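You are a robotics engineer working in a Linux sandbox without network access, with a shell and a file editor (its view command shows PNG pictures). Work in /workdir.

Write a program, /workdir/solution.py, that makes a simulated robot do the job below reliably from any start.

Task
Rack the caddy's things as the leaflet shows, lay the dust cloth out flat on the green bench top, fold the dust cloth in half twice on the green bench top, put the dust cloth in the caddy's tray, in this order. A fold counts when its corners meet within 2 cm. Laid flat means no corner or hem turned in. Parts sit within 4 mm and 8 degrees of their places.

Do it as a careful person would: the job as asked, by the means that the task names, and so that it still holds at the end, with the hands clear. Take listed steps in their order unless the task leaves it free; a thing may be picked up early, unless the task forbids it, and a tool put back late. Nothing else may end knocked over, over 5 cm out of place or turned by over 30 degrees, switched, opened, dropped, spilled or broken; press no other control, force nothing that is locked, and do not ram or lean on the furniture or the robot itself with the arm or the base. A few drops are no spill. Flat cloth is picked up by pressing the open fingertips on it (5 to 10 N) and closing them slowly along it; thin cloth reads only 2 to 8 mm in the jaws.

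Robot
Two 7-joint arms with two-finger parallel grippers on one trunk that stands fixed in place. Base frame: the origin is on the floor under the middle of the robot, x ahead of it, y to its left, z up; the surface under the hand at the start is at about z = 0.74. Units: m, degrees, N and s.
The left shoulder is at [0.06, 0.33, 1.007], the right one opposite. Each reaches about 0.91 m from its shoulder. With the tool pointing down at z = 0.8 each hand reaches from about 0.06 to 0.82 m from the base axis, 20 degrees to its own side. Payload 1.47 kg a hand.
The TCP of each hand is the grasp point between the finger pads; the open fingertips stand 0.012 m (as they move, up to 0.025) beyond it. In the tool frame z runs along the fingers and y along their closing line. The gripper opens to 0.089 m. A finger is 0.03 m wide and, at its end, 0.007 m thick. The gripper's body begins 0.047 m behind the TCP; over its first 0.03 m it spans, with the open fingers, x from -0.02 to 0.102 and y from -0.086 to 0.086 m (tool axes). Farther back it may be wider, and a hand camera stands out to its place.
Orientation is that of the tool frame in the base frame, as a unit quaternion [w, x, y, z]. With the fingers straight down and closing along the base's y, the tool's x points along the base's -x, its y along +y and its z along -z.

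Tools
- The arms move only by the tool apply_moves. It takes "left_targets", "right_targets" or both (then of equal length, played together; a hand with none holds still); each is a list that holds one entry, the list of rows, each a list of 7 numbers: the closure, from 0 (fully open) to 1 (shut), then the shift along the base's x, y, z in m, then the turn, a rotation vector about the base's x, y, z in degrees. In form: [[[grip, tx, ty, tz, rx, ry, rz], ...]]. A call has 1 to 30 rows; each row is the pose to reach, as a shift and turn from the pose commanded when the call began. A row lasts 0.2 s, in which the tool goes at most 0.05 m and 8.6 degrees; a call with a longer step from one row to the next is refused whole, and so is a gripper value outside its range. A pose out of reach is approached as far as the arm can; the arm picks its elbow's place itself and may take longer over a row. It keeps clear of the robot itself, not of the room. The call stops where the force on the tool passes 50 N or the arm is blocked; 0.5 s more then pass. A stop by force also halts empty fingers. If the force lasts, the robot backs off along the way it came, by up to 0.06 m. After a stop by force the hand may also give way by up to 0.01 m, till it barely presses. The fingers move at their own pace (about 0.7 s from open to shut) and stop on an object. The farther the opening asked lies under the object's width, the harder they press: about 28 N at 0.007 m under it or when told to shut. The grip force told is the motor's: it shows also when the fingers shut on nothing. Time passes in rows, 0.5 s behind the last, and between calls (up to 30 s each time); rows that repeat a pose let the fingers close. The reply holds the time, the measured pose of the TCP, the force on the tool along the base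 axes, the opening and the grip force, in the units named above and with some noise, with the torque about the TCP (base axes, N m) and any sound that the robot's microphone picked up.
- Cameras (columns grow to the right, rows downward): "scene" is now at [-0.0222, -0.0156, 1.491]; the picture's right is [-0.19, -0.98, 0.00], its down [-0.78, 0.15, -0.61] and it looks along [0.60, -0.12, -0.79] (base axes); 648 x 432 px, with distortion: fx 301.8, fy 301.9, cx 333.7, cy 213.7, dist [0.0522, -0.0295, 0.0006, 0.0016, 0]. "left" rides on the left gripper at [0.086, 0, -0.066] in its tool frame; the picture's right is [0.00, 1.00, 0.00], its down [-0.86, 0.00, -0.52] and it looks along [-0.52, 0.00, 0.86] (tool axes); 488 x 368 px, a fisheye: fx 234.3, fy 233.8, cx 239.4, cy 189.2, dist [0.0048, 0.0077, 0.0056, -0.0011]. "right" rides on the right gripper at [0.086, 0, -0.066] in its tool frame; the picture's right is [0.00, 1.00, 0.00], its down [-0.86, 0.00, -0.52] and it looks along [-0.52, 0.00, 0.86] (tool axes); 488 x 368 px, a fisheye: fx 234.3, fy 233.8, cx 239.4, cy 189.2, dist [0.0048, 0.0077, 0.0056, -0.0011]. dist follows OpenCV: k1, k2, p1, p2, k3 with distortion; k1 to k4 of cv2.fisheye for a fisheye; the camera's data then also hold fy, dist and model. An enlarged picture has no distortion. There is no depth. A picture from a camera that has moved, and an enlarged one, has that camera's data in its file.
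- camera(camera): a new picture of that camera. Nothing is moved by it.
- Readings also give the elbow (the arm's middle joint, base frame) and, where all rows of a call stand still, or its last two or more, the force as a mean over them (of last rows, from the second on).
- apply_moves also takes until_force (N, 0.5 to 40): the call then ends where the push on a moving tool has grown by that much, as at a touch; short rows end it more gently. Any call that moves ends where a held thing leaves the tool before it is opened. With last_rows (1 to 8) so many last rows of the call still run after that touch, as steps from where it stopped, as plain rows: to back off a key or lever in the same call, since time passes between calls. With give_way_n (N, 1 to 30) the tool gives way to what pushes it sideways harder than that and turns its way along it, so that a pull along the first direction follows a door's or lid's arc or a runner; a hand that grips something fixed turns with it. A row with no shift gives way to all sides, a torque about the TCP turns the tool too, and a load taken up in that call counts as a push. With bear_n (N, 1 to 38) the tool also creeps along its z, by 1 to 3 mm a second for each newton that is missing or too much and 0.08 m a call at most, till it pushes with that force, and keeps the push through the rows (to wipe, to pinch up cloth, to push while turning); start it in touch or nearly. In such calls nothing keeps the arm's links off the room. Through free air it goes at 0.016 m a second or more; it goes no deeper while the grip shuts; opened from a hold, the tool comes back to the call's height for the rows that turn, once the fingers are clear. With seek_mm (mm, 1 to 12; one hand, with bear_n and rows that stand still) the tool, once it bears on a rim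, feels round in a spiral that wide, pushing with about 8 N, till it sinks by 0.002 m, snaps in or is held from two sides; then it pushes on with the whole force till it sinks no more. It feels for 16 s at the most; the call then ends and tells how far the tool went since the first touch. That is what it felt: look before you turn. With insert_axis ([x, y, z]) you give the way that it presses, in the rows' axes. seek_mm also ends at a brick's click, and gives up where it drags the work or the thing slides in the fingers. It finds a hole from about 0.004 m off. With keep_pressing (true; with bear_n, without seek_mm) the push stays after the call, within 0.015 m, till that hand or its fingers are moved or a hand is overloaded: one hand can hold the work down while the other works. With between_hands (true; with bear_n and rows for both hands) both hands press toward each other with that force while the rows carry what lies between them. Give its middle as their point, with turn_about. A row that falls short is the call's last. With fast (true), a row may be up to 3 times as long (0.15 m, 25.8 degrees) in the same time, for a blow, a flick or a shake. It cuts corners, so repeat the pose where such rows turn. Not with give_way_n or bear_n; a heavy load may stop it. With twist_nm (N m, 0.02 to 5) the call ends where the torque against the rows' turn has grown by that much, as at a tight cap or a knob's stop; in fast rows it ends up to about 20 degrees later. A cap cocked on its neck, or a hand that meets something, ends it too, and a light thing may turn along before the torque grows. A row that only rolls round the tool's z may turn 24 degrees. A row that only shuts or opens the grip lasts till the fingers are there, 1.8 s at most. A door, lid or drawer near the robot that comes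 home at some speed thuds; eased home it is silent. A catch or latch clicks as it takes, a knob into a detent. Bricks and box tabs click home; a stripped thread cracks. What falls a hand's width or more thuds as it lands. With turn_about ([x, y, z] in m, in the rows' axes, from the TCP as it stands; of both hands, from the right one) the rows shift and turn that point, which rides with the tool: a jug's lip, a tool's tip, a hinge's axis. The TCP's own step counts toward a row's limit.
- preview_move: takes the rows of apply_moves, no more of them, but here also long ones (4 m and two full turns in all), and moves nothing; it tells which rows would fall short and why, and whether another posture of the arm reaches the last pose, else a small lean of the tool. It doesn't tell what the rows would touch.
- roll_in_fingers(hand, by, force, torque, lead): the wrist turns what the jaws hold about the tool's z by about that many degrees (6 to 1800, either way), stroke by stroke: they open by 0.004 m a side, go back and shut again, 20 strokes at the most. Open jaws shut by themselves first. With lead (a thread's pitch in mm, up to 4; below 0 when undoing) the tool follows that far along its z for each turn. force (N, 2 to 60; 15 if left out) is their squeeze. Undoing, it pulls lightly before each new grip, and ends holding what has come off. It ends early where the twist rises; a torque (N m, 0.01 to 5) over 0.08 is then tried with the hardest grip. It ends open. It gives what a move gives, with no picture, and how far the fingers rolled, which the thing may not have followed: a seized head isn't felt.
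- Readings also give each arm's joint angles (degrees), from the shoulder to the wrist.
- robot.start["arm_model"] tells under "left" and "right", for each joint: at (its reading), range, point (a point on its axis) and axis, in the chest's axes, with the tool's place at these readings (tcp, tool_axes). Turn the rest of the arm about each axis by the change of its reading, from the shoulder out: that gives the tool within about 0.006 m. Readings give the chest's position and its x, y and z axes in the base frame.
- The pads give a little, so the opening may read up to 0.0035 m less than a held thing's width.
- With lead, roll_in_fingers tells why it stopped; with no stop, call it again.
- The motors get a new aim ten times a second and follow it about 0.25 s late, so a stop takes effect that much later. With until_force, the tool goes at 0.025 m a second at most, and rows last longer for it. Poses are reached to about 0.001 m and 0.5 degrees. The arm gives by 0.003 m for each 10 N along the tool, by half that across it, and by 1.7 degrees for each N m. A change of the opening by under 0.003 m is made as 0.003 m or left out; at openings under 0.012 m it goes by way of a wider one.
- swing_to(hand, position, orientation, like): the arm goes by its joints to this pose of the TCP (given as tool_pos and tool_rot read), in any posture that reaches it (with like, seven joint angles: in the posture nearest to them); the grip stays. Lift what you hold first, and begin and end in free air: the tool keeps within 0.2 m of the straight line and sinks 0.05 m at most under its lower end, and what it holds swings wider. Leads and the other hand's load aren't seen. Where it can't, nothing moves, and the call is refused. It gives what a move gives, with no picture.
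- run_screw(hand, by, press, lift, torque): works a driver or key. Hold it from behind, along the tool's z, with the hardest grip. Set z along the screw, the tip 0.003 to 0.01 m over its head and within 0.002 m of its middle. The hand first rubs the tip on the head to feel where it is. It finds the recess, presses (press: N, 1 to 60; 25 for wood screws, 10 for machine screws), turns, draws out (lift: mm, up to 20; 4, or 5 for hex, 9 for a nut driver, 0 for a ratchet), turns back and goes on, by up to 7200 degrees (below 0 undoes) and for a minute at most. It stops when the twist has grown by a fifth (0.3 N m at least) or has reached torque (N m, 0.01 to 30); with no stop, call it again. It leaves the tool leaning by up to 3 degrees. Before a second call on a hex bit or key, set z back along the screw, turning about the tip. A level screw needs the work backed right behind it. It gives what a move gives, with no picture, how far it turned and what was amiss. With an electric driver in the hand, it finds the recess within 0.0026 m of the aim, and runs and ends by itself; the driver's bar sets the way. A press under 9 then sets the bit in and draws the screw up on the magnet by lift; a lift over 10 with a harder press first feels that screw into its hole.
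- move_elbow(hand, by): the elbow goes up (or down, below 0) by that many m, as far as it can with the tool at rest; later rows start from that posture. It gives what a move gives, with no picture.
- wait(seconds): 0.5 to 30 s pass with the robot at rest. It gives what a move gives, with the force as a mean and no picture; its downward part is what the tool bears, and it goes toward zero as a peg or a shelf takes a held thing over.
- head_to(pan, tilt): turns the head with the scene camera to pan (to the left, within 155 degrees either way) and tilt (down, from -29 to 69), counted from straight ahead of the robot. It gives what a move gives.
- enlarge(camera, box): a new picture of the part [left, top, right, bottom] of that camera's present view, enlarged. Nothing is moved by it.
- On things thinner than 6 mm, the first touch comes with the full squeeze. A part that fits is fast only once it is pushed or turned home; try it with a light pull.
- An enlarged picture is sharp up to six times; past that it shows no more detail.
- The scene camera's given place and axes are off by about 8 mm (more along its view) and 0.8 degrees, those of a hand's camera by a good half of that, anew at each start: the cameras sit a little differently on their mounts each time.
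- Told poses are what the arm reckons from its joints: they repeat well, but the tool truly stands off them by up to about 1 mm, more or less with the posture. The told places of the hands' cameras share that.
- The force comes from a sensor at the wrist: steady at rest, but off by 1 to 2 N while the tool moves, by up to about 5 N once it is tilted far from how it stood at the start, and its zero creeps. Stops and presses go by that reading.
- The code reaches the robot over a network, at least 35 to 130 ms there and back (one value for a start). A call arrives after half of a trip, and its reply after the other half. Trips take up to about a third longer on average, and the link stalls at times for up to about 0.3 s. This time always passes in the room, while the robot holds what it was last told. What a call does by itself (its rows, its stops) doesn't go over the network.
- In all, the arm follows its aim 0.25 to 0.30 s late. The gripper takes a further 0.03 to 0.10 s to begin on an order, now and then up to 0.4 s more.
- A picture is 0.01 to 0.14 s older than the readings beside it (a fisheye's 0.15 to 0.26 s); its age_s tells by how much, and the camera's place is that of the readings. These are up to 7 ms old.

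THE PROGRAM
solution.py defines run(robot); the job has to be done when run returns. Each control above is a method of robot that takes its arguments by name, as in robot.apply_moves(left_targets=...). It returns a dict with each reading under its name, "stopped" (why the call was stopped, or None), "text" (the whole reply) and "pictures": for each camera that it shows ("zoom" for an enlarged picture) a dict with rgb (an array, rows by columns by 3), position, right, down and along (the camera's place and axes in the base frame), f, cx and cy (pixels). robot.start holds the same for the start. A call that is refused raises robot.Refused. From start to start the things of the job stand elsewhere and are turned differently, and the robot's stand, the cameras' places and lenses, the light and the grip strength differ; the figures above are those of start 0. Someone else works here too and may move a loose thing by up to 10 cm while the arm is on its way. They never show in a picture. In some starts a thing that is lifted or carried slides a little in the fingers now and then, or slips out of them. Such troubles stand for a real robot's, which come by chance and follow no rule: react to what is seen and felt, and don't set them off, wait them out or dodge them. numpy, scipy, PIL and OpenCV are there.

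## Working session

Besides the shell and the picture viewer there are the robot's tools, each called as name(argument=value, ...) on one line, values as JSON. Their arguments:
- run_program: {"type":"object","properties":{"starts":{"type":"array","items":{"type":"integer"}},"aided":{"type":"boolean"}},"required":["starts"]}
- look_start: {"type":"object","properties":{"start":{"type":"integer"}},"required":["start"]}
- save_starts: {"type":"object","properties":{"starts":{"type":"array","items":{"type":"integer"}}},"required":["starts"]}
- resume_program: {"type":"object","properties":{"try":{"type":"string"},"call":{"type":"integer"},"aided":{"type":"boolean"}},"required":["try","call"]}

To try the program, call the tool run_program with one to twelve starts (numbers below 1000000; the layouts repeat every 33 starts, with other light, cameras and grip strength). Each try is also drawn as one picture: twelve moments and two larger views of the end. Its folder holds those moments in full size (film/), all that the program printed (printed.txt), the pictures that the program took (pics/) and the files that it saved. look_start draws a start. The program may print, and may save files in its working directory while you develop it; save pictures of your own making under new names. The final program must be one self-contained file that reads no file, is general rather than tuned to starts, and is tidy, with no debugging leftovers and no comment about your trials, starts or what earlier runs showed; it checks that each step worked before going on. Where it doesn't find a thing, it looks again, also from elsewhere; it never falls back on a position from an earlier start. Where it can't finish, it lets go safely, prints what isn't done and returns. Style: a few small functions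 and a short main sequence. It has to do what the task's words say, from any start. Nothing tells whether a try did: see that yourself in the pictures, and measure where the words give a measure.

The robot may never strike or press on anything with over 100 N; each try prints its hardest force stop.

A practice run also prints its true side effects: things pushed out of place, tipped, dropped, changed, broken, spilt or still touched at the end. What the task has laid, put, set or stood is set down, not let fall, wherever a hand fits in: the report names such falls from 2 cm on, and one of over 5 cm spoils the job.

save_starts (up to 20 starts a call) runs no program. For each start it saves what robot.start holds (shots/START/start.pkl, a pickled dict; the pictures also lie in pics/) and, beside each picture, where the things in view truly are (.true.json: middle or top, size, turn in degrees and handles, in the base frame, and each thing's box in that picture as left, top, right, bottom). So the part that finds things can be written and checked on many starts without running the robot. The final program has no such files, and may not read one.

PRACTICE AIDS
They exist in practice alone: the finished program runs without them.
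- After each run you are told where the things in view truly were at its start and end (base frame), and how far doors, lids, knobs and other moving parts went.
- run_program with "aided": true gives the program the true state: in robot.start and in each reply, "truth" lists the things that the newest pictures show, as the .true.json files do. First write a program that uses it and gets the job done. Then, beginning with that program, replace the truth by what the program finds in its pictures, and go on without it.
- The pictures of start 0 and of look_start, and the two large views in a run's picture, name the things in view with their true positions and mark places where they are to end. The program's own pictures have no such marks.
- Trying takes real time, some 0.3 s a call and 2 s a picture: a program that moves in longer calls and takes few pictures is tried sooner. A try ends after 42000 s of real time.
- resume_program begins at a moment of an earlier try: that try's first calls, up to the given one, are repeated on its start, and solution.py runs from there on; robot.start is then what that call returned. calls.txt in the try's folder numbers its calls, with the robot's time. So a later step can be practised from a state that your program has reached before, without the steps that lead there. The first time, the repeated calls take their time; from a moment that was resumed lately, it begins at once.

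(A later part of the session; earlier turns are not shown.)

View /workdir/runs/027_start70/film.png

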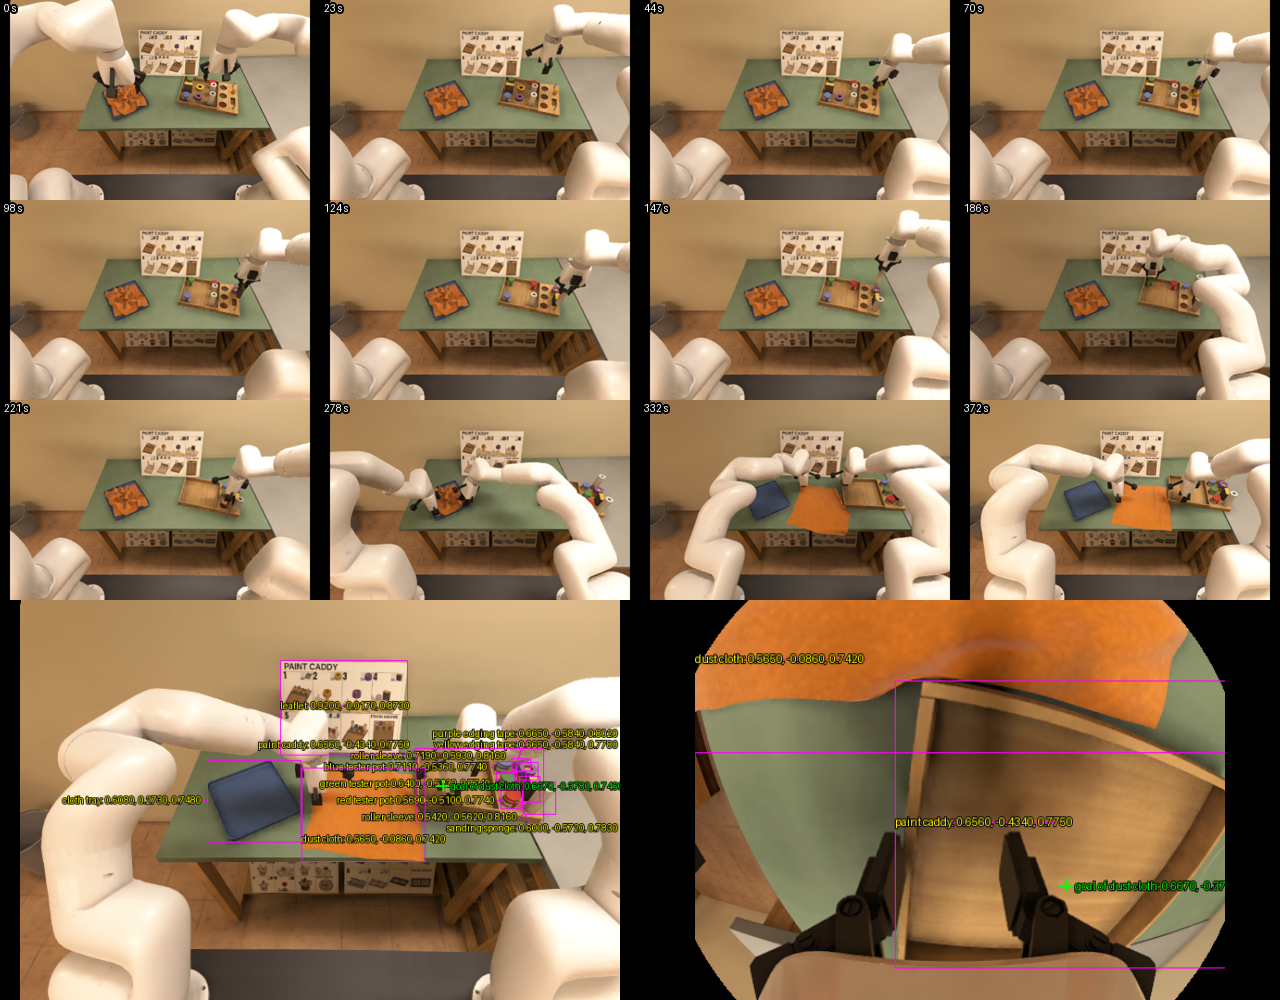

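```bash
cd /workdir/dev; wc -l src/*; cat src/a_base.py src/b_vision.py
```

```text
  208 src/a_base.py
  138 src/b_vision.py
  169 src/c_caddy.py
  176 src/d_rack.py
   65 src/e_sight.py
  312 src/f_cloth.py
   47 src/g_job.py
 1115 total
"""Racks the paint caddy's things, then spreads, folds and stows the dust cloth.

Lengths are in metres and angles in degrees, in the base frame unless said otherwise.
"""
import re
from dataclasses import dataclass
from typing import NamedTuple

import cv2
import numpy as np
from scipy.ndimage import map_coordinates
from scipy.spatial.transform import Rotation

BENCH_Z = 0.74
OPEN = 0.089
TIP = 0.0245  # from the TCP to the ends of the shut fingers
CAMERA_OFFSET = 0.086  # from the fingers to the hand's camera
SIDE = {"left": 1, "right": -1}
SHOULDER = {"left": np.array([0.06, 0.33, 1.007]), "right": np.array([0.06, -0.33, 1.007])}


class Failed(Exception):
    """A step did not work."""


# ------------------------------------------------------------------ geometry

def unit(angle):
    return np.array([np.cos(np.radians(angle)), np.sin(np.radians(angle))])


def heading(vector):
    return np.degrees(np.arctan2(vector[1], vector[0]))


def wrap(angle, about=0.0, period=360.0):
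    return (angle - about + period / 2) % period - period / 2 + about


def distance(a, b):
    return np.linalg.norm(np.subtract(a, b), axis=-1)


def turned(points, angle):
    return np.asarray(points) @ np.array([unit(angle), unit(angle + 90)])


def placed(points, frame):
    """Points given in a frame (x, y, yaw), in the base frame."""
    return turned(points, frame[2]) + frame[:2]


class Pose(NamedTuple):
    """A hand: its fingertips, the side its camera is on, the way its fingers lean, its opening."""
    x: float
    y: float
    z: float
    yaw: float
    lean_x: float = 0.0
    lean_y: float = 0.0
    width: float = OPEN

    @property
    def xy(self):
        return np.array(self[:2])

    @property
    def rotation(self):
        lean = Rotation.from_rotvec([self.lean_y, -self.lean_x, 0], degrees=True)
        return lean * Rotation.from_euler("xz", [180, self.yaw], degrees=True)

    @property
    def tcp(self):
        return self[:3] - self.rotation.apply([0, 0, TIP])

    def but(self, **changes):
        return self._replace(**changes)

    def moved(self, xy=(0, 0), up=0.0):
        return self.but(x=self.x + xy[0], y=self.y + xy[1], z=self.z + up)

    def leaning(self, lean):
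        return self.but(lean_x=self.lean_x + lean[0], lean_y=self.lean_y + lean[1])


def bearing(hand, xy):
    return heading(xy - SHOULDER[hand][:2])


def reaches(hand, pose):
    """Whether the arm can stretch or fold to this pose without winding up its wrist."""
    axis = pose.rotation.apply([0, 0, 1])
    wrist = pose.tcp - 0.247 * axis - SHOULDER[hand]
    stretch = np.hypot(wrist @ axis, np.linalg.norm(np.cross(wrist, axis)) - 0.076)
    return 0.18 < stretch < 0.635 and abs(wrap(pose.yaw - bearing(hand, pose.xy))) < 168


def in_reach(hand, pose, way=None, headroom=0.0):
    """The pose, leaning outward or inward (or along way) no more than reaching it takes."""
    way = unit(bearing(hand, pose.xy)) if way is None else way
    leans = (pose.leaning(angle * way) for angle in sorted(range(-30, 60, 2), key=abs))
    return next((p for p in leans if reaches(hand, p.moved(up=headroom))), pose.leaning(45 * way))


# -------------------------------------------------------------------- robot

class Rig:
    """The robot, moved by absolute poses, with what is known about its cameras."""

    def __init__(self, robot):
        self.robot = robot
        self.readings = dict(robot.start)
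        self.widths = dict.fromkeys(SIDE, OPEN)
        self.mounts = {camera: np.zeros(6) for camera in ("scene", *SIDE)}
        self.gains = {}

    def call(self, tool, **arguments):
        try:
            reply = getattr(self.robot, tool)(**arguments)
        except self.robot.Refused as refusal:
            raise Failed(f"{tool} was refused: {refusal}") from None
        self.readings.update(reply)
        return reply

    def pose(self, hand):
        rotation = Rotation.from_quat(np.roll(self.readings[hand + "_tool_rot"], -1))
        fingers = rotation.apply([0, 0, 1])
        tip = self.readings[hand + "_tool_pos"] + TIP * fingers
        lean = unit(heading(fingers)) * np.degrees(np.arctan2(np.hypot(*fingers[:2]), -fingers[2]))
        upright = Rotation.from_rotvec([-lean[1], lean[0], 0], degrees=True) * rotation
        yaw = wrap(heading(upright.apply([1, 0, 0])), bearing(hand, tip[:2]))
        return Pose(*tip, yaw, *lean, self.widths[hand])

    def gap(self, hand):
        return self.readings[hand + "_gripper_width"]

    def holds(self, hand, width):
        """Whether the jaws press on something about this wide."""
        return self.readings[hand + "_grip_force"] > 1.5 and -0.009 < self.gap(hand) - width < 0.003

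    def push(self, hand):
        return self.readings[hand + "_contact_force"][2]

    def move(self, paths, step=0.044, turn=8.0, rest=0, roll=False, resumes=12, **options):
        """Leads each hand through its pose or list of poses. Tells whether until_force ended it.

        A hand never turns its camera toward its own shoulder, unless roll asks for the shortest turns.
        """
        keys = np.stack([np.vstack([self.pose(hand), path]) for hand, path in paths.items()], axis=1)
        for k, hand in enumerate(paths):
            yaws = [wrap(key[3], bearing(hand, key[:2])) for key in keys[:, k]]
            keys[:, k, 3] = np.unwrap(yaws, period=360) if roll else yaws
        rows = []
        for a, b in zip(keys, keys[1:]):
            count = max(1, distance(a[:, :3], b[:, :3]).max() / step, distance(a[:, 3:6], b[:, 3:6]).max() / turn)
            rows += list(np.linspace(a, b, int(np.ceil(count)) + 1)[1:])
        rows += [keys[-1]] * rest
        origin = keys[0]
        while rows:
            count = next((n for n, row in enumerate(rows) if n == 30 or abs(row - origin)[:, 3].max() > 160), len(rows))
            stop = self._play(list(paths), origin, rows[:count], options) or ""
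            if "left the tool" in stop and resumes:  # callers check their grip once the move is over
                left = np.array(rows[int(re.search(r"row (\d+)", stop)[1]) - 1:])
                return self.move(dict(zip(paths, left.swapaxes(0, 1))), step, turn, 0, roll, resumes - 1, **options)
            if "as much as was asked" in stop:
                return True
            if stop:
                raise Failed(stop)
            origin, rows = rows[count - 1], rows[count:]
        return False

    def _play(self, hands, origin, rows, options):
        targets = {}
        for k, hand in enumerate(hands):
            start, poses = Pose(*origin[k]), [Pose(*row[k]) for row in rows]
            targets[hand + "_targets"] = [np.array([
                [np.clip(1 - p.width / OPEN, 0, 1), *(p.tcp - start.tcp),
                 *(p.rotation * start.rotation.inv()).as_rotvec(degrees=True)] for p in poses]).tolist()]
            self.widths[hand] = poses[-1].width
        return self.call("apply_moves", **targets, **options)["stopped"]

    def grip(self, hand, width):
        self.move({hand: self.pose(hand).but(width=width)})

    def let_go(self, hand, width, height):
        self.grip(hand, width)
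        pose = self.pose(hand)
        self.move({hand: [pose.moved(up=0.03), in_reach(hand, pose.but(z=max(height, pose.z + 0.04)))]})

    def swing(self, hand, pose, like=None):
        way = bearing(hand, pose.xy)
        like = like or [-SIDE[hand] * way, 10, 0, 100, 0, 70, SIDE[hand] * wrap(pose.yaw - way)]
        self.call("swing_to", hand=hand, position=pose.tcp.tolist(), like=[float(a) for a in like],
                  orientation=np.roll(pose.rotation.as_quat(), 1).tolist())

    def park(self, hand):
        self.swing(hand, Pose(0.22, 0.68 * SIDE[hand], 1.06, 65 * SIDE[hand]))

    def view(self, camera, box=None):
        if box is None:
            picture = self.call("camera", camera=camera)["pictures"][camera]
        else:
            picture = self.call("enlarge", camera=camera, box=box)["pictures"]["zoom"]
        view = View(picture, self.mounts[camera])
        if camera not in self.gains:
            self.gains[camera] = BENCH_COLOUR / bench_colour(view)
        view.rgb *= self.gains[camera]
        return view


# ------------------------------------------------------------------- vision

BENCH_COLOUR = np.array([105, 120, 85], np.float32)  # all pictures are balanced to this


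class View:
    """A picture and its camera. mount is the camera's shift and turn from its told place."""

    def __init__(self, picture, mount):
        self.picture, self.mount = picture, mount
        self.rgb = picture["rgb"].astype(np.float32) + 1
        self.axes = np.array([picture["right"], picture["down"], picture["along"]])
        self.position = np.array(picture["position"])

    def pixels(self, points, mount=None):
        mount = self.mount if mount is None else mount
        local = ((points - self.position) @ self.axes.T - mount[:3]) @ Rotation.from_rotvec(mount[3:]).as_matrix()
        flat = local[..., :2] / np.maximum(local[..., 2:], 1e-3)
        radius = np.linalg.norm(flat, axis=-1, keepdims=True) + 1e-9
        model, k = self.picture.get("model"), self.picture.get("dist")
        if model == "fisheye":
            angle = np.arctan(radius)
            flat = flat * angle / radius * np.polyval([*k[::-1], 1], angle ** 2)
        elif model == "radial":
            square, skew = np.minimum(radius ** 2, 2.5), np.array([k[3], k[2]])
            flat = flat * (np.polyval([k[4], k[1], k[0], 1], square) + 2 * (flat @ skew)[..., None]) + square * skew
        focus = [self.picture["f"], self.picture.get("fy", self.picture["f"])]
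        return flat * focus + [self.picture["cx"], self.picture["cy"]]

    def plan(self, points, z):
        """The colours at these points of a level plane; black outside the picture."""
        pixels = self.pixels(np.dstack([points, np.full(points.shape[:2], z)]))
        return cv2.remap(self.rgb, pixels.astype(np.float32), None, cv2.INTER_LINEAR)


def grid(centre, half, cell):
    """Points of a level rectangle: x along the columns, y along the rows."""
    x, y = (np.arange(-h, h, cell) for h in np.broadcast_to(half, 2))
    return np.dstack(np.meshgrid(x, y)) + centre


def chroma(rgb):
    rgb = np.log(np.maximum(rgb, 1.0))
    return rgb[..., ::2] - rgb[..., 1:2]


def likeness(rgb, colour, spread):
    return np.exp(-0.5 * (distance(chroma(rgb), chroma(np.array(colour, float))) / spread) ** 2)


def bench_colour(view):
    """The commonest of the greener colours on the plane of the bench."""
    rgb = view.plan(grid((0.7, 0), (0.3, 0.55), 0.008), BENCH_Z).reshape(-1, 3)
    rgb = rgb[rgb.min(axis=1) > 20]
    greenness = -chroma(rgb).max(axis=1)
    return np.median(rgb[greenness > np.percentile(greenness, 98) - 0.09], axis=0)


def side_edges(corners, z, count):
    """Edge samples (x, y, z, inward x, inward y) along a face that lies left of these corners."""
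    samples = []
    for a, b in zip(corners, corners[1:]):
        inward = unit(heading(np.subtract(b, a)) + 90)
        samples += [(*point, z, *inward) for point in np.linspace(a, b, count + 2)[1:-1]]
    return np.array(samples)


def box_edges(centre, half, z, count, hole=False):
    corners = centre + np.multiply(half, [(-1, -1), (1, -1), (1, 1), (-1, 1), (-1, -1)])
    return side_edges(corners[::-1] if hole else corners, z, count)


def round_edges(centre, radius, z, count, hole=False):
    outward = unit(np.arange(count) * 360 / count).T
    return np.c_[centre + radius * outward, np.full(count, z), outward if hole else -outward]


def edges_at(edges, frame):
    return np.c_[placed(edges[:, :2], frame), edges[:, 2], turned(edges[:, 3:], frame[2])]


def match_edges(shade, points, edges, yaws):
    """For each point of a plan: how well a bright face with these edges fits there, and at what yaw."""
    cell = points[0, 1, 0] - points[0, 0, 0]
    slope = np.dstack(np.gradient(cv2.GaussianBlur(shade.astype(np.float32), (0, 0), 1.0))[::-1])
    slope /= np.linalg.norm(slope, axis=2, keepdims=True) + 4
    half = int(distance(edges[:, :2], 0).max() / cell) + 2
    scores = []
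    for yaw in yaws:
        samples = edges_at(edges, (0, 0, yaw))
        kernel = np.zeros((2 * half + 1, 2 * half + 1, 2), np.float32)
        np.add.at(kernel, tuple(np.round(samples[:, 1::-1].T / cell).astype(int) + half), samples[:, 3:])
        scores.append(sum(cv2.filter2D(slope[..., i], -1, kernel[..., i], borderType=cv2.BORDER_CONSTANT)
                          for i in range(2)) / len(edges))
    return np.max(scores, axis=0), np.array(yaws)[np.argmax(scores, axis=0)]


def trace_edges(view, shade, edges, mount, span):
    """Seeks the edges within span pixels: which are found, where, their normals, how many are in view."""
    points, inward = edges[:, :3], np.c_[edges[:, 3:], np.zeros(len(edges))]
    pixels = view.pixels(points, mount)
    along = view.pixels(points + 1e-3 * np.cross(inward, [0, 0, 1]), mount) - pixels
    along /= np.linalg.norm(along, axis=1, keepdims=True) + 1e-9
    across = along[:, ::-1] * [1, -1]
    offsets = np.arange(-span, span + 0.1, 0.5)
    lines = [pixels[:, None] + offsets[:, None] * across[:, None] + s * along[:, None] for s in (-1.5, 0, 1.5)]
    values = map_coordinates(shade, np.array(lines).T[::-1], order=1, cval=-1e4).mean(axis=2).T
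    slope = np.gradient(values, 0.5, axis=1)
    peak = slope.argmax(axis=1).clip(1, len(offsets) - 2)
    before, top, after = (slope[np.arange(len(peak)), peak + d] for d in (-1, 0, 1))
    side_hidden = ((view.position - points) * inward).sum(axis=1) > -0.015
    in_view = side_hidden & (values.min(axis=1) > -300)
    found = in_view & (top > 4) & (top >= before) & (top >= after)
    offset = offsets[peak] + 0.25 * (before - after) / np.minimum(before - 2 * top + after, -1e-6)
    return found, (pixels + offset[:, None] * across)[found], across[found], in_view.sum()


def fit_edges(views, shading, edges, frame, spans, mount_play=1e-6):
    """Fits a frame (x, y, yaw) and the camera's mount to the edges; adds the share of them that fit."""
    shades = [cv2.GaussianBlur(shading(view.rgb).astype(np.float32), (0, 0), 0.7) for view in views]
    guess = state = np.r_[frame, views[0].mount]
    play = np.r_[0.02, 0.02, 10, np.repeat([mount_play, 2 * mount_play], 3)]
    for span in spans:
        traces = [trace_edges(view, shade, edges_at(edges, state), state[3:], span) for view, shade in zip(views, shades)]

        def misses(trial):
            points = edges_at(edges, trial)[:, :3]
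            return np.concatenate([((view.pixels(points[found], trial[3:]) - pixels) * normals).sum(axis=1)
                                   for view, (found, pixels, normals, _) in zip(views, traces)])

        slopes = np.array([(misses(state + change) - misses(state)) / 0.01 for change in 0.01 * np.diag(play)]).T
        for tolerance in (span / 2, span / 4, span / 8, span / 8):
            miss = misses(state)
            weighted = slopes.T / (1 + (miss / tolerance) ** 2)
            state = state - play * np.linalg.solve(weighted @ slopes + np.eye(9), weighted @ miss + (state - guess) / play)
    return state[:3], state[3:], np.sum(abs(misses(state)) < 0.8) / max(sum(t[3] for t in traces), len(edges) / 3)
```

```bash
cd /workdir/dev; cat src/c_caddy.py src/d_rack.py
```

```text
# ------------------------------------------------- the caddy and its things
# The caddy's frame has its origin in the middle of the tray and y toward the rack.

TRAY_Z, RACK_Z, WALL_Z, PIN_Z = 0.746, 0.766, 0.776, 0.811
CADDY_MIDDLE = np.array([0, 0.057])
CADDY_CORNERS = np.array([(-0.118, -0.118), (0.118, -0.118), (0.118, 0.232), (-0.118, 0.232)])
CADDY_EDGES = np.vstack([
    side_edges([(-0.118, 0.115), *CADDY_CORNERS[:2], (0.118, 0.115)], WALL_Z, 20),
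    side_edges([(0.118, 0.125), *CADDY_CORNERS[2:], (-0.118, 0.125)], RACK_Z, 16),
    box_edges((0, 0), (0.112, 0.112), WALL_Z, 20, hole=True),
    box_edges((0.03, 0.2033), (0.0285, 0.0135), RACK_Z, 6, hole=True),
    *(round_edges((x, 0.1468), 0.022, RACK_Z, 24, hole=True) for x in (-0.072, 0, 0.072))])
CADDY_WALLS = box_edges((0, 0), (0.115, 0.115), WALL_Z, 21)
CADDY_COLUMNS = np.array([(-0.036, 0.2033, 0.012, PIN_Z), (-0.09, 0.2033, 0.004, PIN_Z), (0.09, 0.2033, 0.004, PIN_Z),
                          *((x, y, 0.003, WALL_Z) for x, y in CADDY_WALLS[:, :2]),  # x, y, radius, top
                          *((x, 0.174, 0.062, RACK_Z) for x in (-0.06, 0, 0.06))])


@dataclass(eq=False)
class Thing:
    name: str
    colour: tuple      # of its top
    edges: np.ndarray  # of its top
    width: float
    height: float
    squeeze: float     # how far under its width the jaws are asked to close
    place: tuple       # in the caddy's frame
    seat: float        # the height of its foot when racked
    entry: float       # the height at which its foot meets the rack
    round: bool = True

    @property
    def radius(self):
        return self.width / 2 if self.round else 0.029

    def shading(self, rgb):
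        return likeness(rgb, self.colour, 0.22) * rgb.sum(axis=-1) * (80 / sum(self.colour))


TAPE = np.vstack([round_edges((0, 0), 0.0234, 0, 36), round_edges((0, 0), 0.0146, 0, 18, hole=True)])
SLEEVE = np.vstack([round_edges((0, 0), 0.0177, 0, 36), round_edges((0, 0), 0.008, 0, 18, hole=True)])
POT, SPONGE = round_edges((0, 0), 0.0204, 0, 36), box_edges((0, 0), (0.024, 0.009), 0, 12)
THINGS = [  # in the leaflet's order
    Thing("yellow tape", (175, 149, 49), TAPE, 0.048, 0.024, 0.005, (-0.036, 0.2033), RACK_Z, PIN_Z),
    Thing("purple tape", (105, 77, 103), TAPE, 0.048, 0.024, 0.005, (-0.036, 0.2033), RACK_Z + 0.024, PIN_Z),
    Thing("sponge", (176, 148, 47), SPONGE, 0.024, 0.075, 0.011, (0.03, 0.2033), TRAY_Z, RACK_Z, round=False),
    Thing("sleeve", (158, 151, 116), SLEEVE, 0.035, 0.1, 0.008, (0.09, 0.2033), RACK_Z, PIN_Z),
    Thing("sleeve", (158, 151, 116), SLEEVE, 0.035, 0.1, 0.008, (-0.09, 0.2033), RACK_Z, PIN_Z),
    Thing("blue pot", (91, 101, 129), POT, 0.042, 0.056, 0.005, (-0.072, 0.1468), TRAY_Z, RACK_Z),
    Thing("green pot", (83, 119, 63), POT, 0.042, 0.056, 0.005, (0, 0.1468), TRAY_Z, RACK_Z),
    Thing("red pot", (155, 70, 56), POT, 0.042, 0.056, 0.005, (0.072, 0.1468), TRAY_Z, RACK_Z)]


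def woodiness(rgb):
    return rgb @ np.array([1, -0.5, -0.3], np.float32)


def search_caddy(view, centre, half):
    """The caddy's rough frame within half of centre."""
    points = grid(centre, np.add(half, 0.25), 0.004)
    score, yaw = match_edges(woodiness(view.plan(points, 0.772)), points, CADDY_EDGES, np.arange(-180, 180, 3))
    best = np.unravel_index(score.argmax(), score.shape)
    return np.r_[points[best], yaw[best]]


def fit_caddy(view, guess):
    """The caddy's frame in this view, or None."""
    frame, _, share = fit_edges([view], woodiness, CADDY_EDGES, guess, (6, 3, 2))
    if share < 0.5:
        frame, _, share = fit_edges([view], woodiness, CADDY_EDGES, search_caddy(view, guess[:2], 0.12), (8, 6, 3, 2))
    note('caddy', frame, share)
    return frame if share > 0.4 else None


def find_top(view, thing, z, centre, half, avoid=()):
    """The frame of the thing's top on the plane z within half of centre, or None."""
    points = grid(centre, half + 0.035, 0.0015)
    edges = thing.edges + [0, 0, z, 0, 0]
    score, yaw = match_edges(thing.shading(view.plan(points, z)), points, edges, range(0, 1 if thing.round else 180, 4))
    score[abs(points - centre).max(axis=2) > half] = 0
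    for spot in avoid:
        score[distance(points, spot[:2]) < 0.033] = 0
    best = np.unravel_index(score.argmax(), score.shape)
    frame, _, share = fit_edges([view], thing.shading, edges, np.r_[points[best], yaw[best]], (4, 3, 2))
    SCORES.append((thing.name, round(half, 3), round(float(score[best]), 2), round(float(share), 2)))
    return frame if score[best] > 0.45 and share > 0.35 else None


class Survey:
    """The caddy's frame, its racked things and where the loose ones stand, from one view.

    What was racked before counts as racked unless it is seen elsewhere.
    """

    def __init__(self, view, frame, racked_before):
        self.frame, self.loose = frame, {}
        self.racked = [thing for thing in THINGS if self._seated(view, thing)]
        if THINGS[1] in self.racked:  # the purple tape hides the yellow one that bears it
            self.racked = list(dict.fromkeys([THINGS[0], *self.racked]))
        for thing in sorted(THINGS, key=racked_before.__contains__):
            taken = [*(placed(t.place, frame) for t in (thing, *self.racked, *racked_before)), *self.loose.values()]
            spot = thing not in self.racked and find_top(view, thing, TRAY_Z + thing.height, frame[:2], 0.2, taken)
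            if isinstance(spot, np.ndarray):
                self.loose[thing] = spot
        self.seen = len(self.racked) + len(self.loose)
        self.racked += [thing for thing in racked_before if thing not in (*self.racked, *self.loose)]

    def _seated(self, view, thing):
        place = placed(thing.place, self.frame)
        top = find_top(view, thing, thing.seat + thing.height, place, 0.006)
        return top is not None and distance(top[:2], place) < 0.005

    def obstacles(self, apart_from=(0, 0), by=0.015):
        """Upright columns (x, y, radius, top) that the hand has to miss."""
        columns = np.array([
            *np.c_[placed(CADDY_COLUMNS[:, :2], self.frame), CADDY_COLUMNS[:, 2:]],
            *((*placed(t.place, self.frame), t.radius, t.seat + t.height) for t in self.racked),
            *((*spot[:2], t.radius, TRAY_Z + t.height) for t, spot in self.loose.items())])
        return columns[distance(columns[:, :2], apart_from) > by]


def overview(frame, yaw):
    return in_reach("right", Pose(*placed((0, 0.04), frame) - 0.016 * unit(yaw), 0.95, yaw))


def find_caddy(rig):
    """The caddy's rough frame, from the head."""
    rig.park("right")
    frame = search_caddy(rig.view("scene"), (0.62, -0.3), (0.25, 0.5))
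    rig.swing("right", overview(frame, bearing("right", frame[:2])))
    return frame


def calibrate(rig, guess):
    """Finds how the right camera sits on its mount, from three sides; gives the caddy's frame."""
    views = []
    for turn in (0, -80, 80):
        rig.move({"right": overview(guess, bearing("right", guess[:2]) + turn)}, rest=1)
        views.append(rig.view("right"))
    guess = search_caddy(views[0], guess[:2], 0.12)
    frame, mount, share = fit_edges(views, woodiness, CADDY_EDGES, guess, (10, 6, 4, 3, 2), 0.004)
    note('mount', mount * 1000, share)
    if share < 0.5:
        raise Failed("the caddy was not found")
    rig.mounts["right"] = mount
    return frame


def survey_caddy(rig, guess, racked=()):
    """Looks at the caddy from one side after another, till all its things are accounted for."""
    surveys = []
    for turn in (0, 180, 90, 270):
        yaw = wrap(guess[2], bearing("right", guess[:2]), 180) + turn
        yaw = bearing("right", guess[:2]) + np.clip(wrap(yaw - bearing("right", guess[:2])), -150, 150)
        rig.move({"right": overview(guess, yaw)}, rest=1)
        view = rig.view("right")
        frame = fit_caddy(view, guess)
        guess = find_caddy(rig) if frame is None else frame
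        if frame is not None:
            surveys.append(Survey(view, frame, racked))
            rig.audit(surveys[-1])
            racked = surveys[-1].racked
            if surveys[-1].seen == len(THINGS):
                break
    if not surveys:
        raise Failed("the caddy was not found")
    return max(surveys, key=lambda survey: (len(survey.racked) + len(survey.loose), survey.seen))


# ------------------------------------------------- sliding the caddy, racking

GRIP_DEPTH = 0.015  # of the fingertips under a thing's top
HOVER_Z = 0.89
HEADROOM = 0.018  # under a carried thing, which may slide down in the fingers
NUDGES = 0.0015 * np.array([(0, 0), (1, 0), (-1, 0), (0, 1), (0, -1), (1, 1), (-1, 1), (-1, -1), (1, -1), (2, 0), (-2, 0)])


def gaps(pose, obstacles, load=None):
    """How far each part of the upright hand, and its load, is beside and over each column."""
    jaw = pose.width / 2
    parts = [(0, 0.015, 0.015, jaw + 0.012), (0.02, 0.015, 0.015, jaw + 0.02),  # height over the tips, back, front, side
             (0.04, 0.02, 0.02, jaw + 0.035), (0.071, 0.02, 0.102, 0.086), (0.1, 0.04, 0.11, 0.086)]
    if load:
        parts.append((GRIP_DEPTH - load.height, load.radius, load.radius, load.width / 2))
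    rise, back, front, side = np.array(parts).T[..., None]
    x, y = turned(obstacles[:, :2] - pose.xy, -pose.yaw).T
    return np.hypot(x - x.clip(-back, front), y - y.clip(-side, side)) - obstacles[:, 2], pose.z + rise - obstacles[:, 3]


def clearance(pose, obstacles):
    return np.maximum(*gaps(pose, obstacles)).min()


def clearest(pose, turns, obstacles, like):
    """The pose, turned so that the hand has room and then so that its yaw is near like."""
    poses = [pose.but(yaw=wrap(pose.yaw + turn, bearing("right", pose.xy))) for turn in turns]
    return max((p for p in poses if abs(p.yaw - bearing("right", p.xy)) < 168),
               key=lambda p: min(clearance(p, obstacles), 0.012) - 1e-5 * abs(p.yaw - like))


def wall_hold(survey, shift):
    """A free hold on the tray's wall from which a pull by shift turns the caddy least."""
    def cost(pose):
        arm = pose.xy - placed(CADDY_MIDDLE, survey.frame)
        room = min(clearance(pose, survey.obstacles()[len(CADDY_COLUMNS):]), 0.008)
        out_of_reach = sum(not reaches("right", pose.moved(part * shift, 0.06)) for part in (0, 0.3, 1))
        return abs(arm @ unit(heading(shift) + 90)) - 20 * room + out_of_reach

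    walls = [w for w in edges_at(CADDY_WALLS, survey.frame)[(CADDY_WALLS[:, 1] < 0.09) & (abs(CADDY_WALLS[:, :2]).min(axis=1) < 0.09)]]
    return min((Pose(*w[:2], 0.762, heading(w[3:]) + turn, width=0.022) for w in walls for turn in (-90, 90)), key=cost)


def slide_caddy(rig, survey, goal):
    """Slides the caddy, unturned, till its origin is at the goal; gives the survey made there."""
    for _ in range(4):
        shift = goal - survey.frame[:2]
        if distance(shift, 0) < 0.012:
            return survey
        hold = wall_hold(survey, shift)
        rig.move({"right": [in_reach("right", hold.but(z=HOVER_Z + 0.02))]}, rest=1)
        frame = fit_caddy(rig.view("right"), survey.frame)
        if frame is not None and distance(frame[:2], survey.frame[:2]) < 0.004:
            rig.move({"right": [hold.moved(up=0.06), hold.moved(up=0.022)]})
            if not rig.move({"right": hold}, until_force=5):
                rig.grip("right", 0)
                rig.log(f'wall {turned(hold.xy - frame[:2], -frame[2])} shift {shift} lever {(hold.xy - placed(CADDY_MIDDLE, frame)) @ unit(heading(shift) + 90):.3f}')
                if rig.holds("right", 0.008):
                    rig.move({"right": hold.but(width=0).moved(shift)}, step=0.012)
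                    rig.log('slid')
            rig.let_go("right", hold.width, HOVER_Z + 0.02)
        survey = survey_caddy(rig, survey.frame + np.r_[rig.pose("right").xy - hold.xy, 0], survey.racked)
    raise Failed("the caddy could not be slid to its place")


def racking_spot(survey, bench_edge):
    """The nearest spot, nearer or to the right, where the upright hand reaches all over the caddy."""
    places = placed([thing.place for thing in THINGS], survey.frame)
    spots = np.vstack([places, *(spot[:2] for spot in survey.loose.values())])

    def cost(shift):
        too_far = distance(spots + shift, SHOULDER["right"][:2]).max() - 0.685
        overhang = bench_edge - shift[0] - min(placed(CADDY_MIDDLE, survey.frame)[0] - 0.08, places[:, 0].min() + 0.02)
        return distance(shift, 0) + 10 * max(too_far, 0) + 20 * max(overhang, 0)

    return survey.frame[:2] + min(-grid((0.15, 0.15), 0.15, 0.005).reshape(-1, 2), key=cost)


def take(rig, thing, survey):
    """Picks the thing up; tells whether that worked."""
    spot, top = survey.loose[thing], TRAY_Z + thing.height
    hold = Pose(*spot[:2], top - GRIP_DEPTH, spot[2], width=thing.width + 0.014)
    hold = clearest(hold, range(0, 360, 5 if thing.round else 180), survey.obstacles(spot[:2]), rig.pose("right").yaw)
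    note('take', thing.name, 'room', clearance(hold, survey.obstacles(spot[:2])), 'yaw', wrap(hold.yaw - survey.frame[2]))
    rig.move({"right": in_reach("right", hold.moved(-CAMERA_OFFSET * unit(hold.yaw)).but(z=HOVER_Z))}, rest=1)
    seen = find_top(rig.view("right"), thing, top, spot[:2], 0.01)
    if seen is None or distance(seen[:2], spot[:2]) > 0.008:
        note('NOT WHERE SEEN', SCORES[-1])
        return False
    rig.check(thing, seen)
    hold = hold.but(x=seen[0], y=seen[1], yaw=hold.yaw if thing.round else wrap(seen[2], hold.yaw, 180))
    rig.move({"right": [hold.but(z=HOVER_Z), hold.but(z=top + 0.012)]})
    if not rig.move({"right": hold}, until_force=5):
        rig.grip("right", thing.width - thing.squeeze)
        rig.log('gripped')
        if rig.holds("right", thing.width):
            return True
    rig.let_go("right", hold.width, HOVER_Z)
    return False


def carry(rig, thing, end, obstacles):
    """Carries the held thing to over this pose, on the way that lets it stay lowest."""
    start = rig.pose("right").moved(up=0.015)

    def way(via):
        poses = [Pose(*p).but(z=start.z) for p in (*np.linspace(start, via, 9), *np.linspace(via, end, 9)[1:])]
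        lifts = [np.max(HEADROOM - over, where=beside < 0.006, initial=0) for beside, over in (gaps(p, obstacles, thing) for p in poses)]
        lifts = np.maximum.accumulate([0, *lifts[1:], end.z - start.z])
        return [p.moved(up=lift) for k, p in enumerate(poses) for lift in lifts[k:k + 2]]

    def cost(poses):
        return distance(np.diff(poses, axis=0)[:, :2], 0) @ (np.array(poses)[1:, 2] - start.z + 0.03) ** 3

    vias = [start.but(x=x, y=y, yaw=yaw) for x, y in grid((start.xy + end.xy) / 2, 0.09, 0.0125).reshape(-1, 2)
            for yaw in np.linspace(start.yaw, end.yaw, 3) if reaches("right", Pose(x, y, end.z, yaw))]
    poses = min(map(way, vias), key=cost)
    rig.move({"right": [p for p, q in zip(poses, [None, *poses]) if p != q]}, step=0.025, rest=1)


def insert(rig, thing, seat):
    """Lowers the held thing into its place, feeling round for the hole or pin; tells whether it went in."""
    entry = seat.moved(up=thing.entry - thing.seat)
    rim = entry.z + 0.003
    for nudge in turned(NUDGES, seat.yaw):
        if not rig.holds("right", thing.width):
            note('LOST')
            return False
        now = rig.pose("right")
        rig.move({"right": [now.moved(up=0.004), entry.moved(nudge).but(z=min(now.z + 0.004, entry.z + HEADROOM))]})
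        if not rig.move({"right": entry.moved(nudge, -0.006)}, step=0.002, until_force=3):
            rig.move({"right": seat.moved(nudge, -0.002)}, until_force=6)
        rig.log(f'insert {nudge} {(rig.pose("right").z - seat.z) * 1000:.1f}')
        if rig.pose("right").z < min(rim - 0.0085, seat.z + 0.02):
            return True
        rim = rig.pose("right").z
        if rim > entry.z + 0.005:  # it has slid in the fingers
            break
    return False


def put(rig, thing, survey):
    """Sets the held thing down in its place or, failing that, back where it stood; tells whether it went in."""
    origin, place = rig.pose("right"), placed(thing.place, survey.frame)
    seat = Pose(*place, thing.seat + thing.height - GRIP_DEPTH, survey.frame[2], width=thing.width + 0.01)
    seat = clearest(seat, range(0, 360, 5 if thing.round else 180), survey.obstacles(place), origin.yaw)
    note('put', thing.name, 'room', clearance(seat, survey.obstacles(place)), 'yaw', wrap(seat.yaw - survey.frame[2]))
    seat = seat.but(width=origin.width)
    carry(rig, thing, seat.moved(up=thing.entry - thing.seat + HEADROOM), survey.obstacles(origin.xy))
    rig.log('carried')
    frame = fit_caddy(rig.view("right"), survey.frame)
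    shift = np.zeros(2) if frame is None else placed(thing.place, frame) - place
    note('held None (x)', shift * 1000)
    rig.check(thing, np.r_[rig.pose("right").xy, 0])
    seated = insert(rig, thing, seat.moved(0.7 * shift))
    if not seated and rig.holds("right", thing.width):
        note('PUT BACK')
        carry(rig, thing, origin.moved(up=HEADROOM), survey.obstacles(origin.xy))
        rig.move({"right": origin.moved(up=-0.012)}, step=0.002, until_force=3)
    rig.let_go("right", thing.width + 0.01, HOVER_Z)
    return seated


def rack_things(rig, survey):
    """Racks the things in the leaflet's order; gives the last survey."""
    for _ in range(2 * len(THINGS)):
        thing = next((thing for thing in THINGS if thing not in survey.racked), None)
        if thing is None:
            return survey
        if thing not in survey.loose:
            raise Failed(f"the {thing.name} was not found")
        seated = take(rig, thing, survey) and put(rig, thing, survey)
        survey = survey_caddy(rig, survey.frame, survey.racked + [thing] * seated)
    raise Failed("not all things could be racked")
```

```bash
cd /workdir/dev; cat src/e_sight.py src/g_job.py; cat m_all.py build.sh
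```

```text
# --------------------------------------------------------- seeing the cloth

CLOTH = 0.34  # its side
CLOTH_COLOUR = (170, 102, 32)
AWAY, LEFT = np.eye(2)
NEAR, FAR = -1, 1


class Outline:
    """The cloth's outline on the plane z: its area, its corners and the rectangle of its sides."""

    def __init__(self, view, centre, z):
        points = grid(centre, 0.35, 0.001)
        mask = likeness(cv2.GaussianBlur(view.plan(points, z), (0, 0), 1.0), CLOTH_COLOUR, 0.42) > 0.5
        mask = cv2.morphologyEx(mask.astype(np.uint8), cv2.MORPH_OPEN, np.ones((5, 5)))
        mask = cv2.morphologyEx(mask, cv2.MORPH_CLOSE, np.ones((15, 15)))
        contour = max(cv2.findContours(mask, cv2.RETR_EXTERNAL, cv2.CHAIN_APPROX_NONE)[0], key=cv2.contourArea, default=None)
        self.area = 0 if contour is None else cv2.contourArea(contour) * 1e-6
        if self.area < 0.1 * CLOTH ** 2:
            raise Failed("the cloth was not found")
        self.rim = points[0, 0] + 0.001 * contour[:, 0]
        middle, _, angle = cv2.minAreaRect(contour)
        box = np.r_[points[0, 0] + 0.001 * np.array(middle), wrap(angle, 0, 90)]
        local = turned(self.rim - box[:2], -box[2])
        central = abs(local) < 0.7 * local.max(axis=0)
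        sides = np.array([[np.median(local[central[:, 1 - k] & (sign * local[:, k] > 0), k]) for k in (0, 1)] for sign in (-1, 1)])
        self.centre, self.yaw, self.size = placed(sides.mean(axis=0), box), box[2], sides[1] - sides[0]

    def point(self, away, left):
        return placed((away, left), np.r_[self.centre, self.yaw])

    def corner(self, end, side):
        return self.rim[np.argmax(self.rim @ turned((end, 1.3 * side), self.yaw))]

    def near_side(self, y):
        return np.median([self.rim[abs(self.rim[:, 1] - y - step) < 0.002, 0].min() for step in (-0.01, 0, 0.01)])

    def dent(self):
        """How far the worst corner or hem falls short of the spread cloth's."""
        local = abs(turned(self.rim - self.centre, -self.yaw))
        corners = [distance(self.rim, self.point(end * CLOTH / 2, side * CLOTH / 2)).min() for end in (-1, 1) for side in (-1, 1)]
        return max(CLOTH / 2 - local.max(axis=1).min(), *corners, *(CLOTH - self.size))


def bench_edge(view, y):
    """Where the bench's green top begins."""
    points = grid((0.45, y), (0.27, 0.2), 0.001)
    rgb = view.plan(points, BENCH_Z)
    green = np.percentile(rgb @ [-1, 2, -1] / (rgb.sum(axis=2) + 1), 60, axis=0) > 0.09
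    first = np.flatnonzero(np.convolve(green, np.ones(20), "valid") == 20)
    if not first.size:
        raise Failed("the bench was not found")
    return points[0, first[0], 0] + 0.006


def nearest_obstacle(view, zone):
    """The nearest point where the bare bench ends behind the zone."""
    points = grid((zone.edge + 0.35, zone.y), (0.1, CLOTH / 2 + 0.015), 0.002)
    covered = likeness(cv2.GaussianBlur(view.plan(points, BENCH_Z), (0, 0), 1.0), BENCH_COLOUR, 0.19) < 0.5
    covered = cv2.erode(covered.astype(np.uint8), np.ones((13, 3), np.uint8), anchor=(0, 6))
    covered[:, -1] = 1
    row = covered.argmax(axis=1).argmin()
    return points[row, covered[row].argmax()]


# ------------------------------------------------------------------ the job

def clear_zone(rig, survey):
    """Makes room for the spread cloth between its heap and the caddy."""
    scene = rig.view("scene")
    heap = Outline(scene, (0.62, 0.25), 0.76)
    caddy_end = placed(CADDY_CORNERS, survey.frame)[:, 1].max()
    y = min(heap.rim[:, 1].min() - 0.215, np.clip(caddy_end + 0.2, -0.05, 0))
    survey = slide_caddy(rig, survey, survey.frame[:2] - max(caddy_end + 0.2 - y, 0) * LEFT)
    zone = Zone(bench_edge(look_down(rig, np.array([bench_edge(scene, 0) + 0.15, y])), y), y); note('zone', *zone, 'true', X0[0])
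    push_back_leaflet(rig, zone)
    return zone, heap, survey


def heap_holds(rig, heap):
    heap = Outline(look_down(rig, heap.centre, bearing("right", heap.centre)), heap.centre, 0.75)
    holds = corner_holds(heap, 0.7465)
    for hand in ("right", "left"):
        rig.swing(hand, in_reach(hand, holds[hand].but(z=0.9)))
    return holds


def do_job(rig):
    rig.park("left")
    rig.call("head_to", pan=0, tilt=50); X0[0] = rig.true('green bench top')[0]['top'][0] - 0.32 if rig.true('green bench top') else 0
    survey = survey_caddy(rig, calibrate(rig, find_caddy(rig)))
    home = survey.frame[:2]
    survey = slide_caddy(rig, survey, racking_spot(survey, bench_edge(rig.view("scene"), 0)))
    try:
        survey = rack_things(rig, survey); note('RACKED', rig.readings['t'])
    except Failed as e:
        note('RACKING FAILED', e); survey = survey_caddy(rig, survey.frame)
    zone, heap, survey = clear_zone(rig, survey)
    outline = spread_cloth(rig, zone, heap_holds(rig, heap)); note('FLAT')
    fold_again(rig, zone, fold_once(rig, zone, outline))
    withdraw(rig)
    survey = survey_caddy(rig, survey.frame, survey.racked)
    packet = see_packet(rig, zone); note('FOLD2')
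    y = draw_to_edge(rig, zone, packet); note('PUSHED')
    lift_packet(rig, zone, y)
    lay_packet(rig, survey.frame)
    look_down(rig, survey.frame[:2], bearing("right", survey.frame[:2])); _tray(rig, 'INTRAY')
    survey = slide_caddy(rig, survey, home)
    look_down(rig, survey.frame[:2], bearing("right", survey.frame[:2])); _tray(rig, 'HOME')
    rig.park("right")
VARIANT=START//33%2; INSET=(0.026,0.033)[VARIANT]; SLACK=0.012; OFFSET=0.002; CLEAR=0.125
def run(robot):
    rig=begin(robot); note('VARIANT',VARIANT)
    try: do_job(rig)
    except Failed as e: print('FAILED',e); rig.log('fail',SIDE); rig.view('scene'); rig.view('right')
#!/bin/bash
# usage: build.sh MAIN.py  (dev build)
cd /workdir; cat dev/src/[a-y]_*.py dev/debug.py "$@" > solution.py; python3 -c "import ast;ast.parse(open('solution.py').read())"
```

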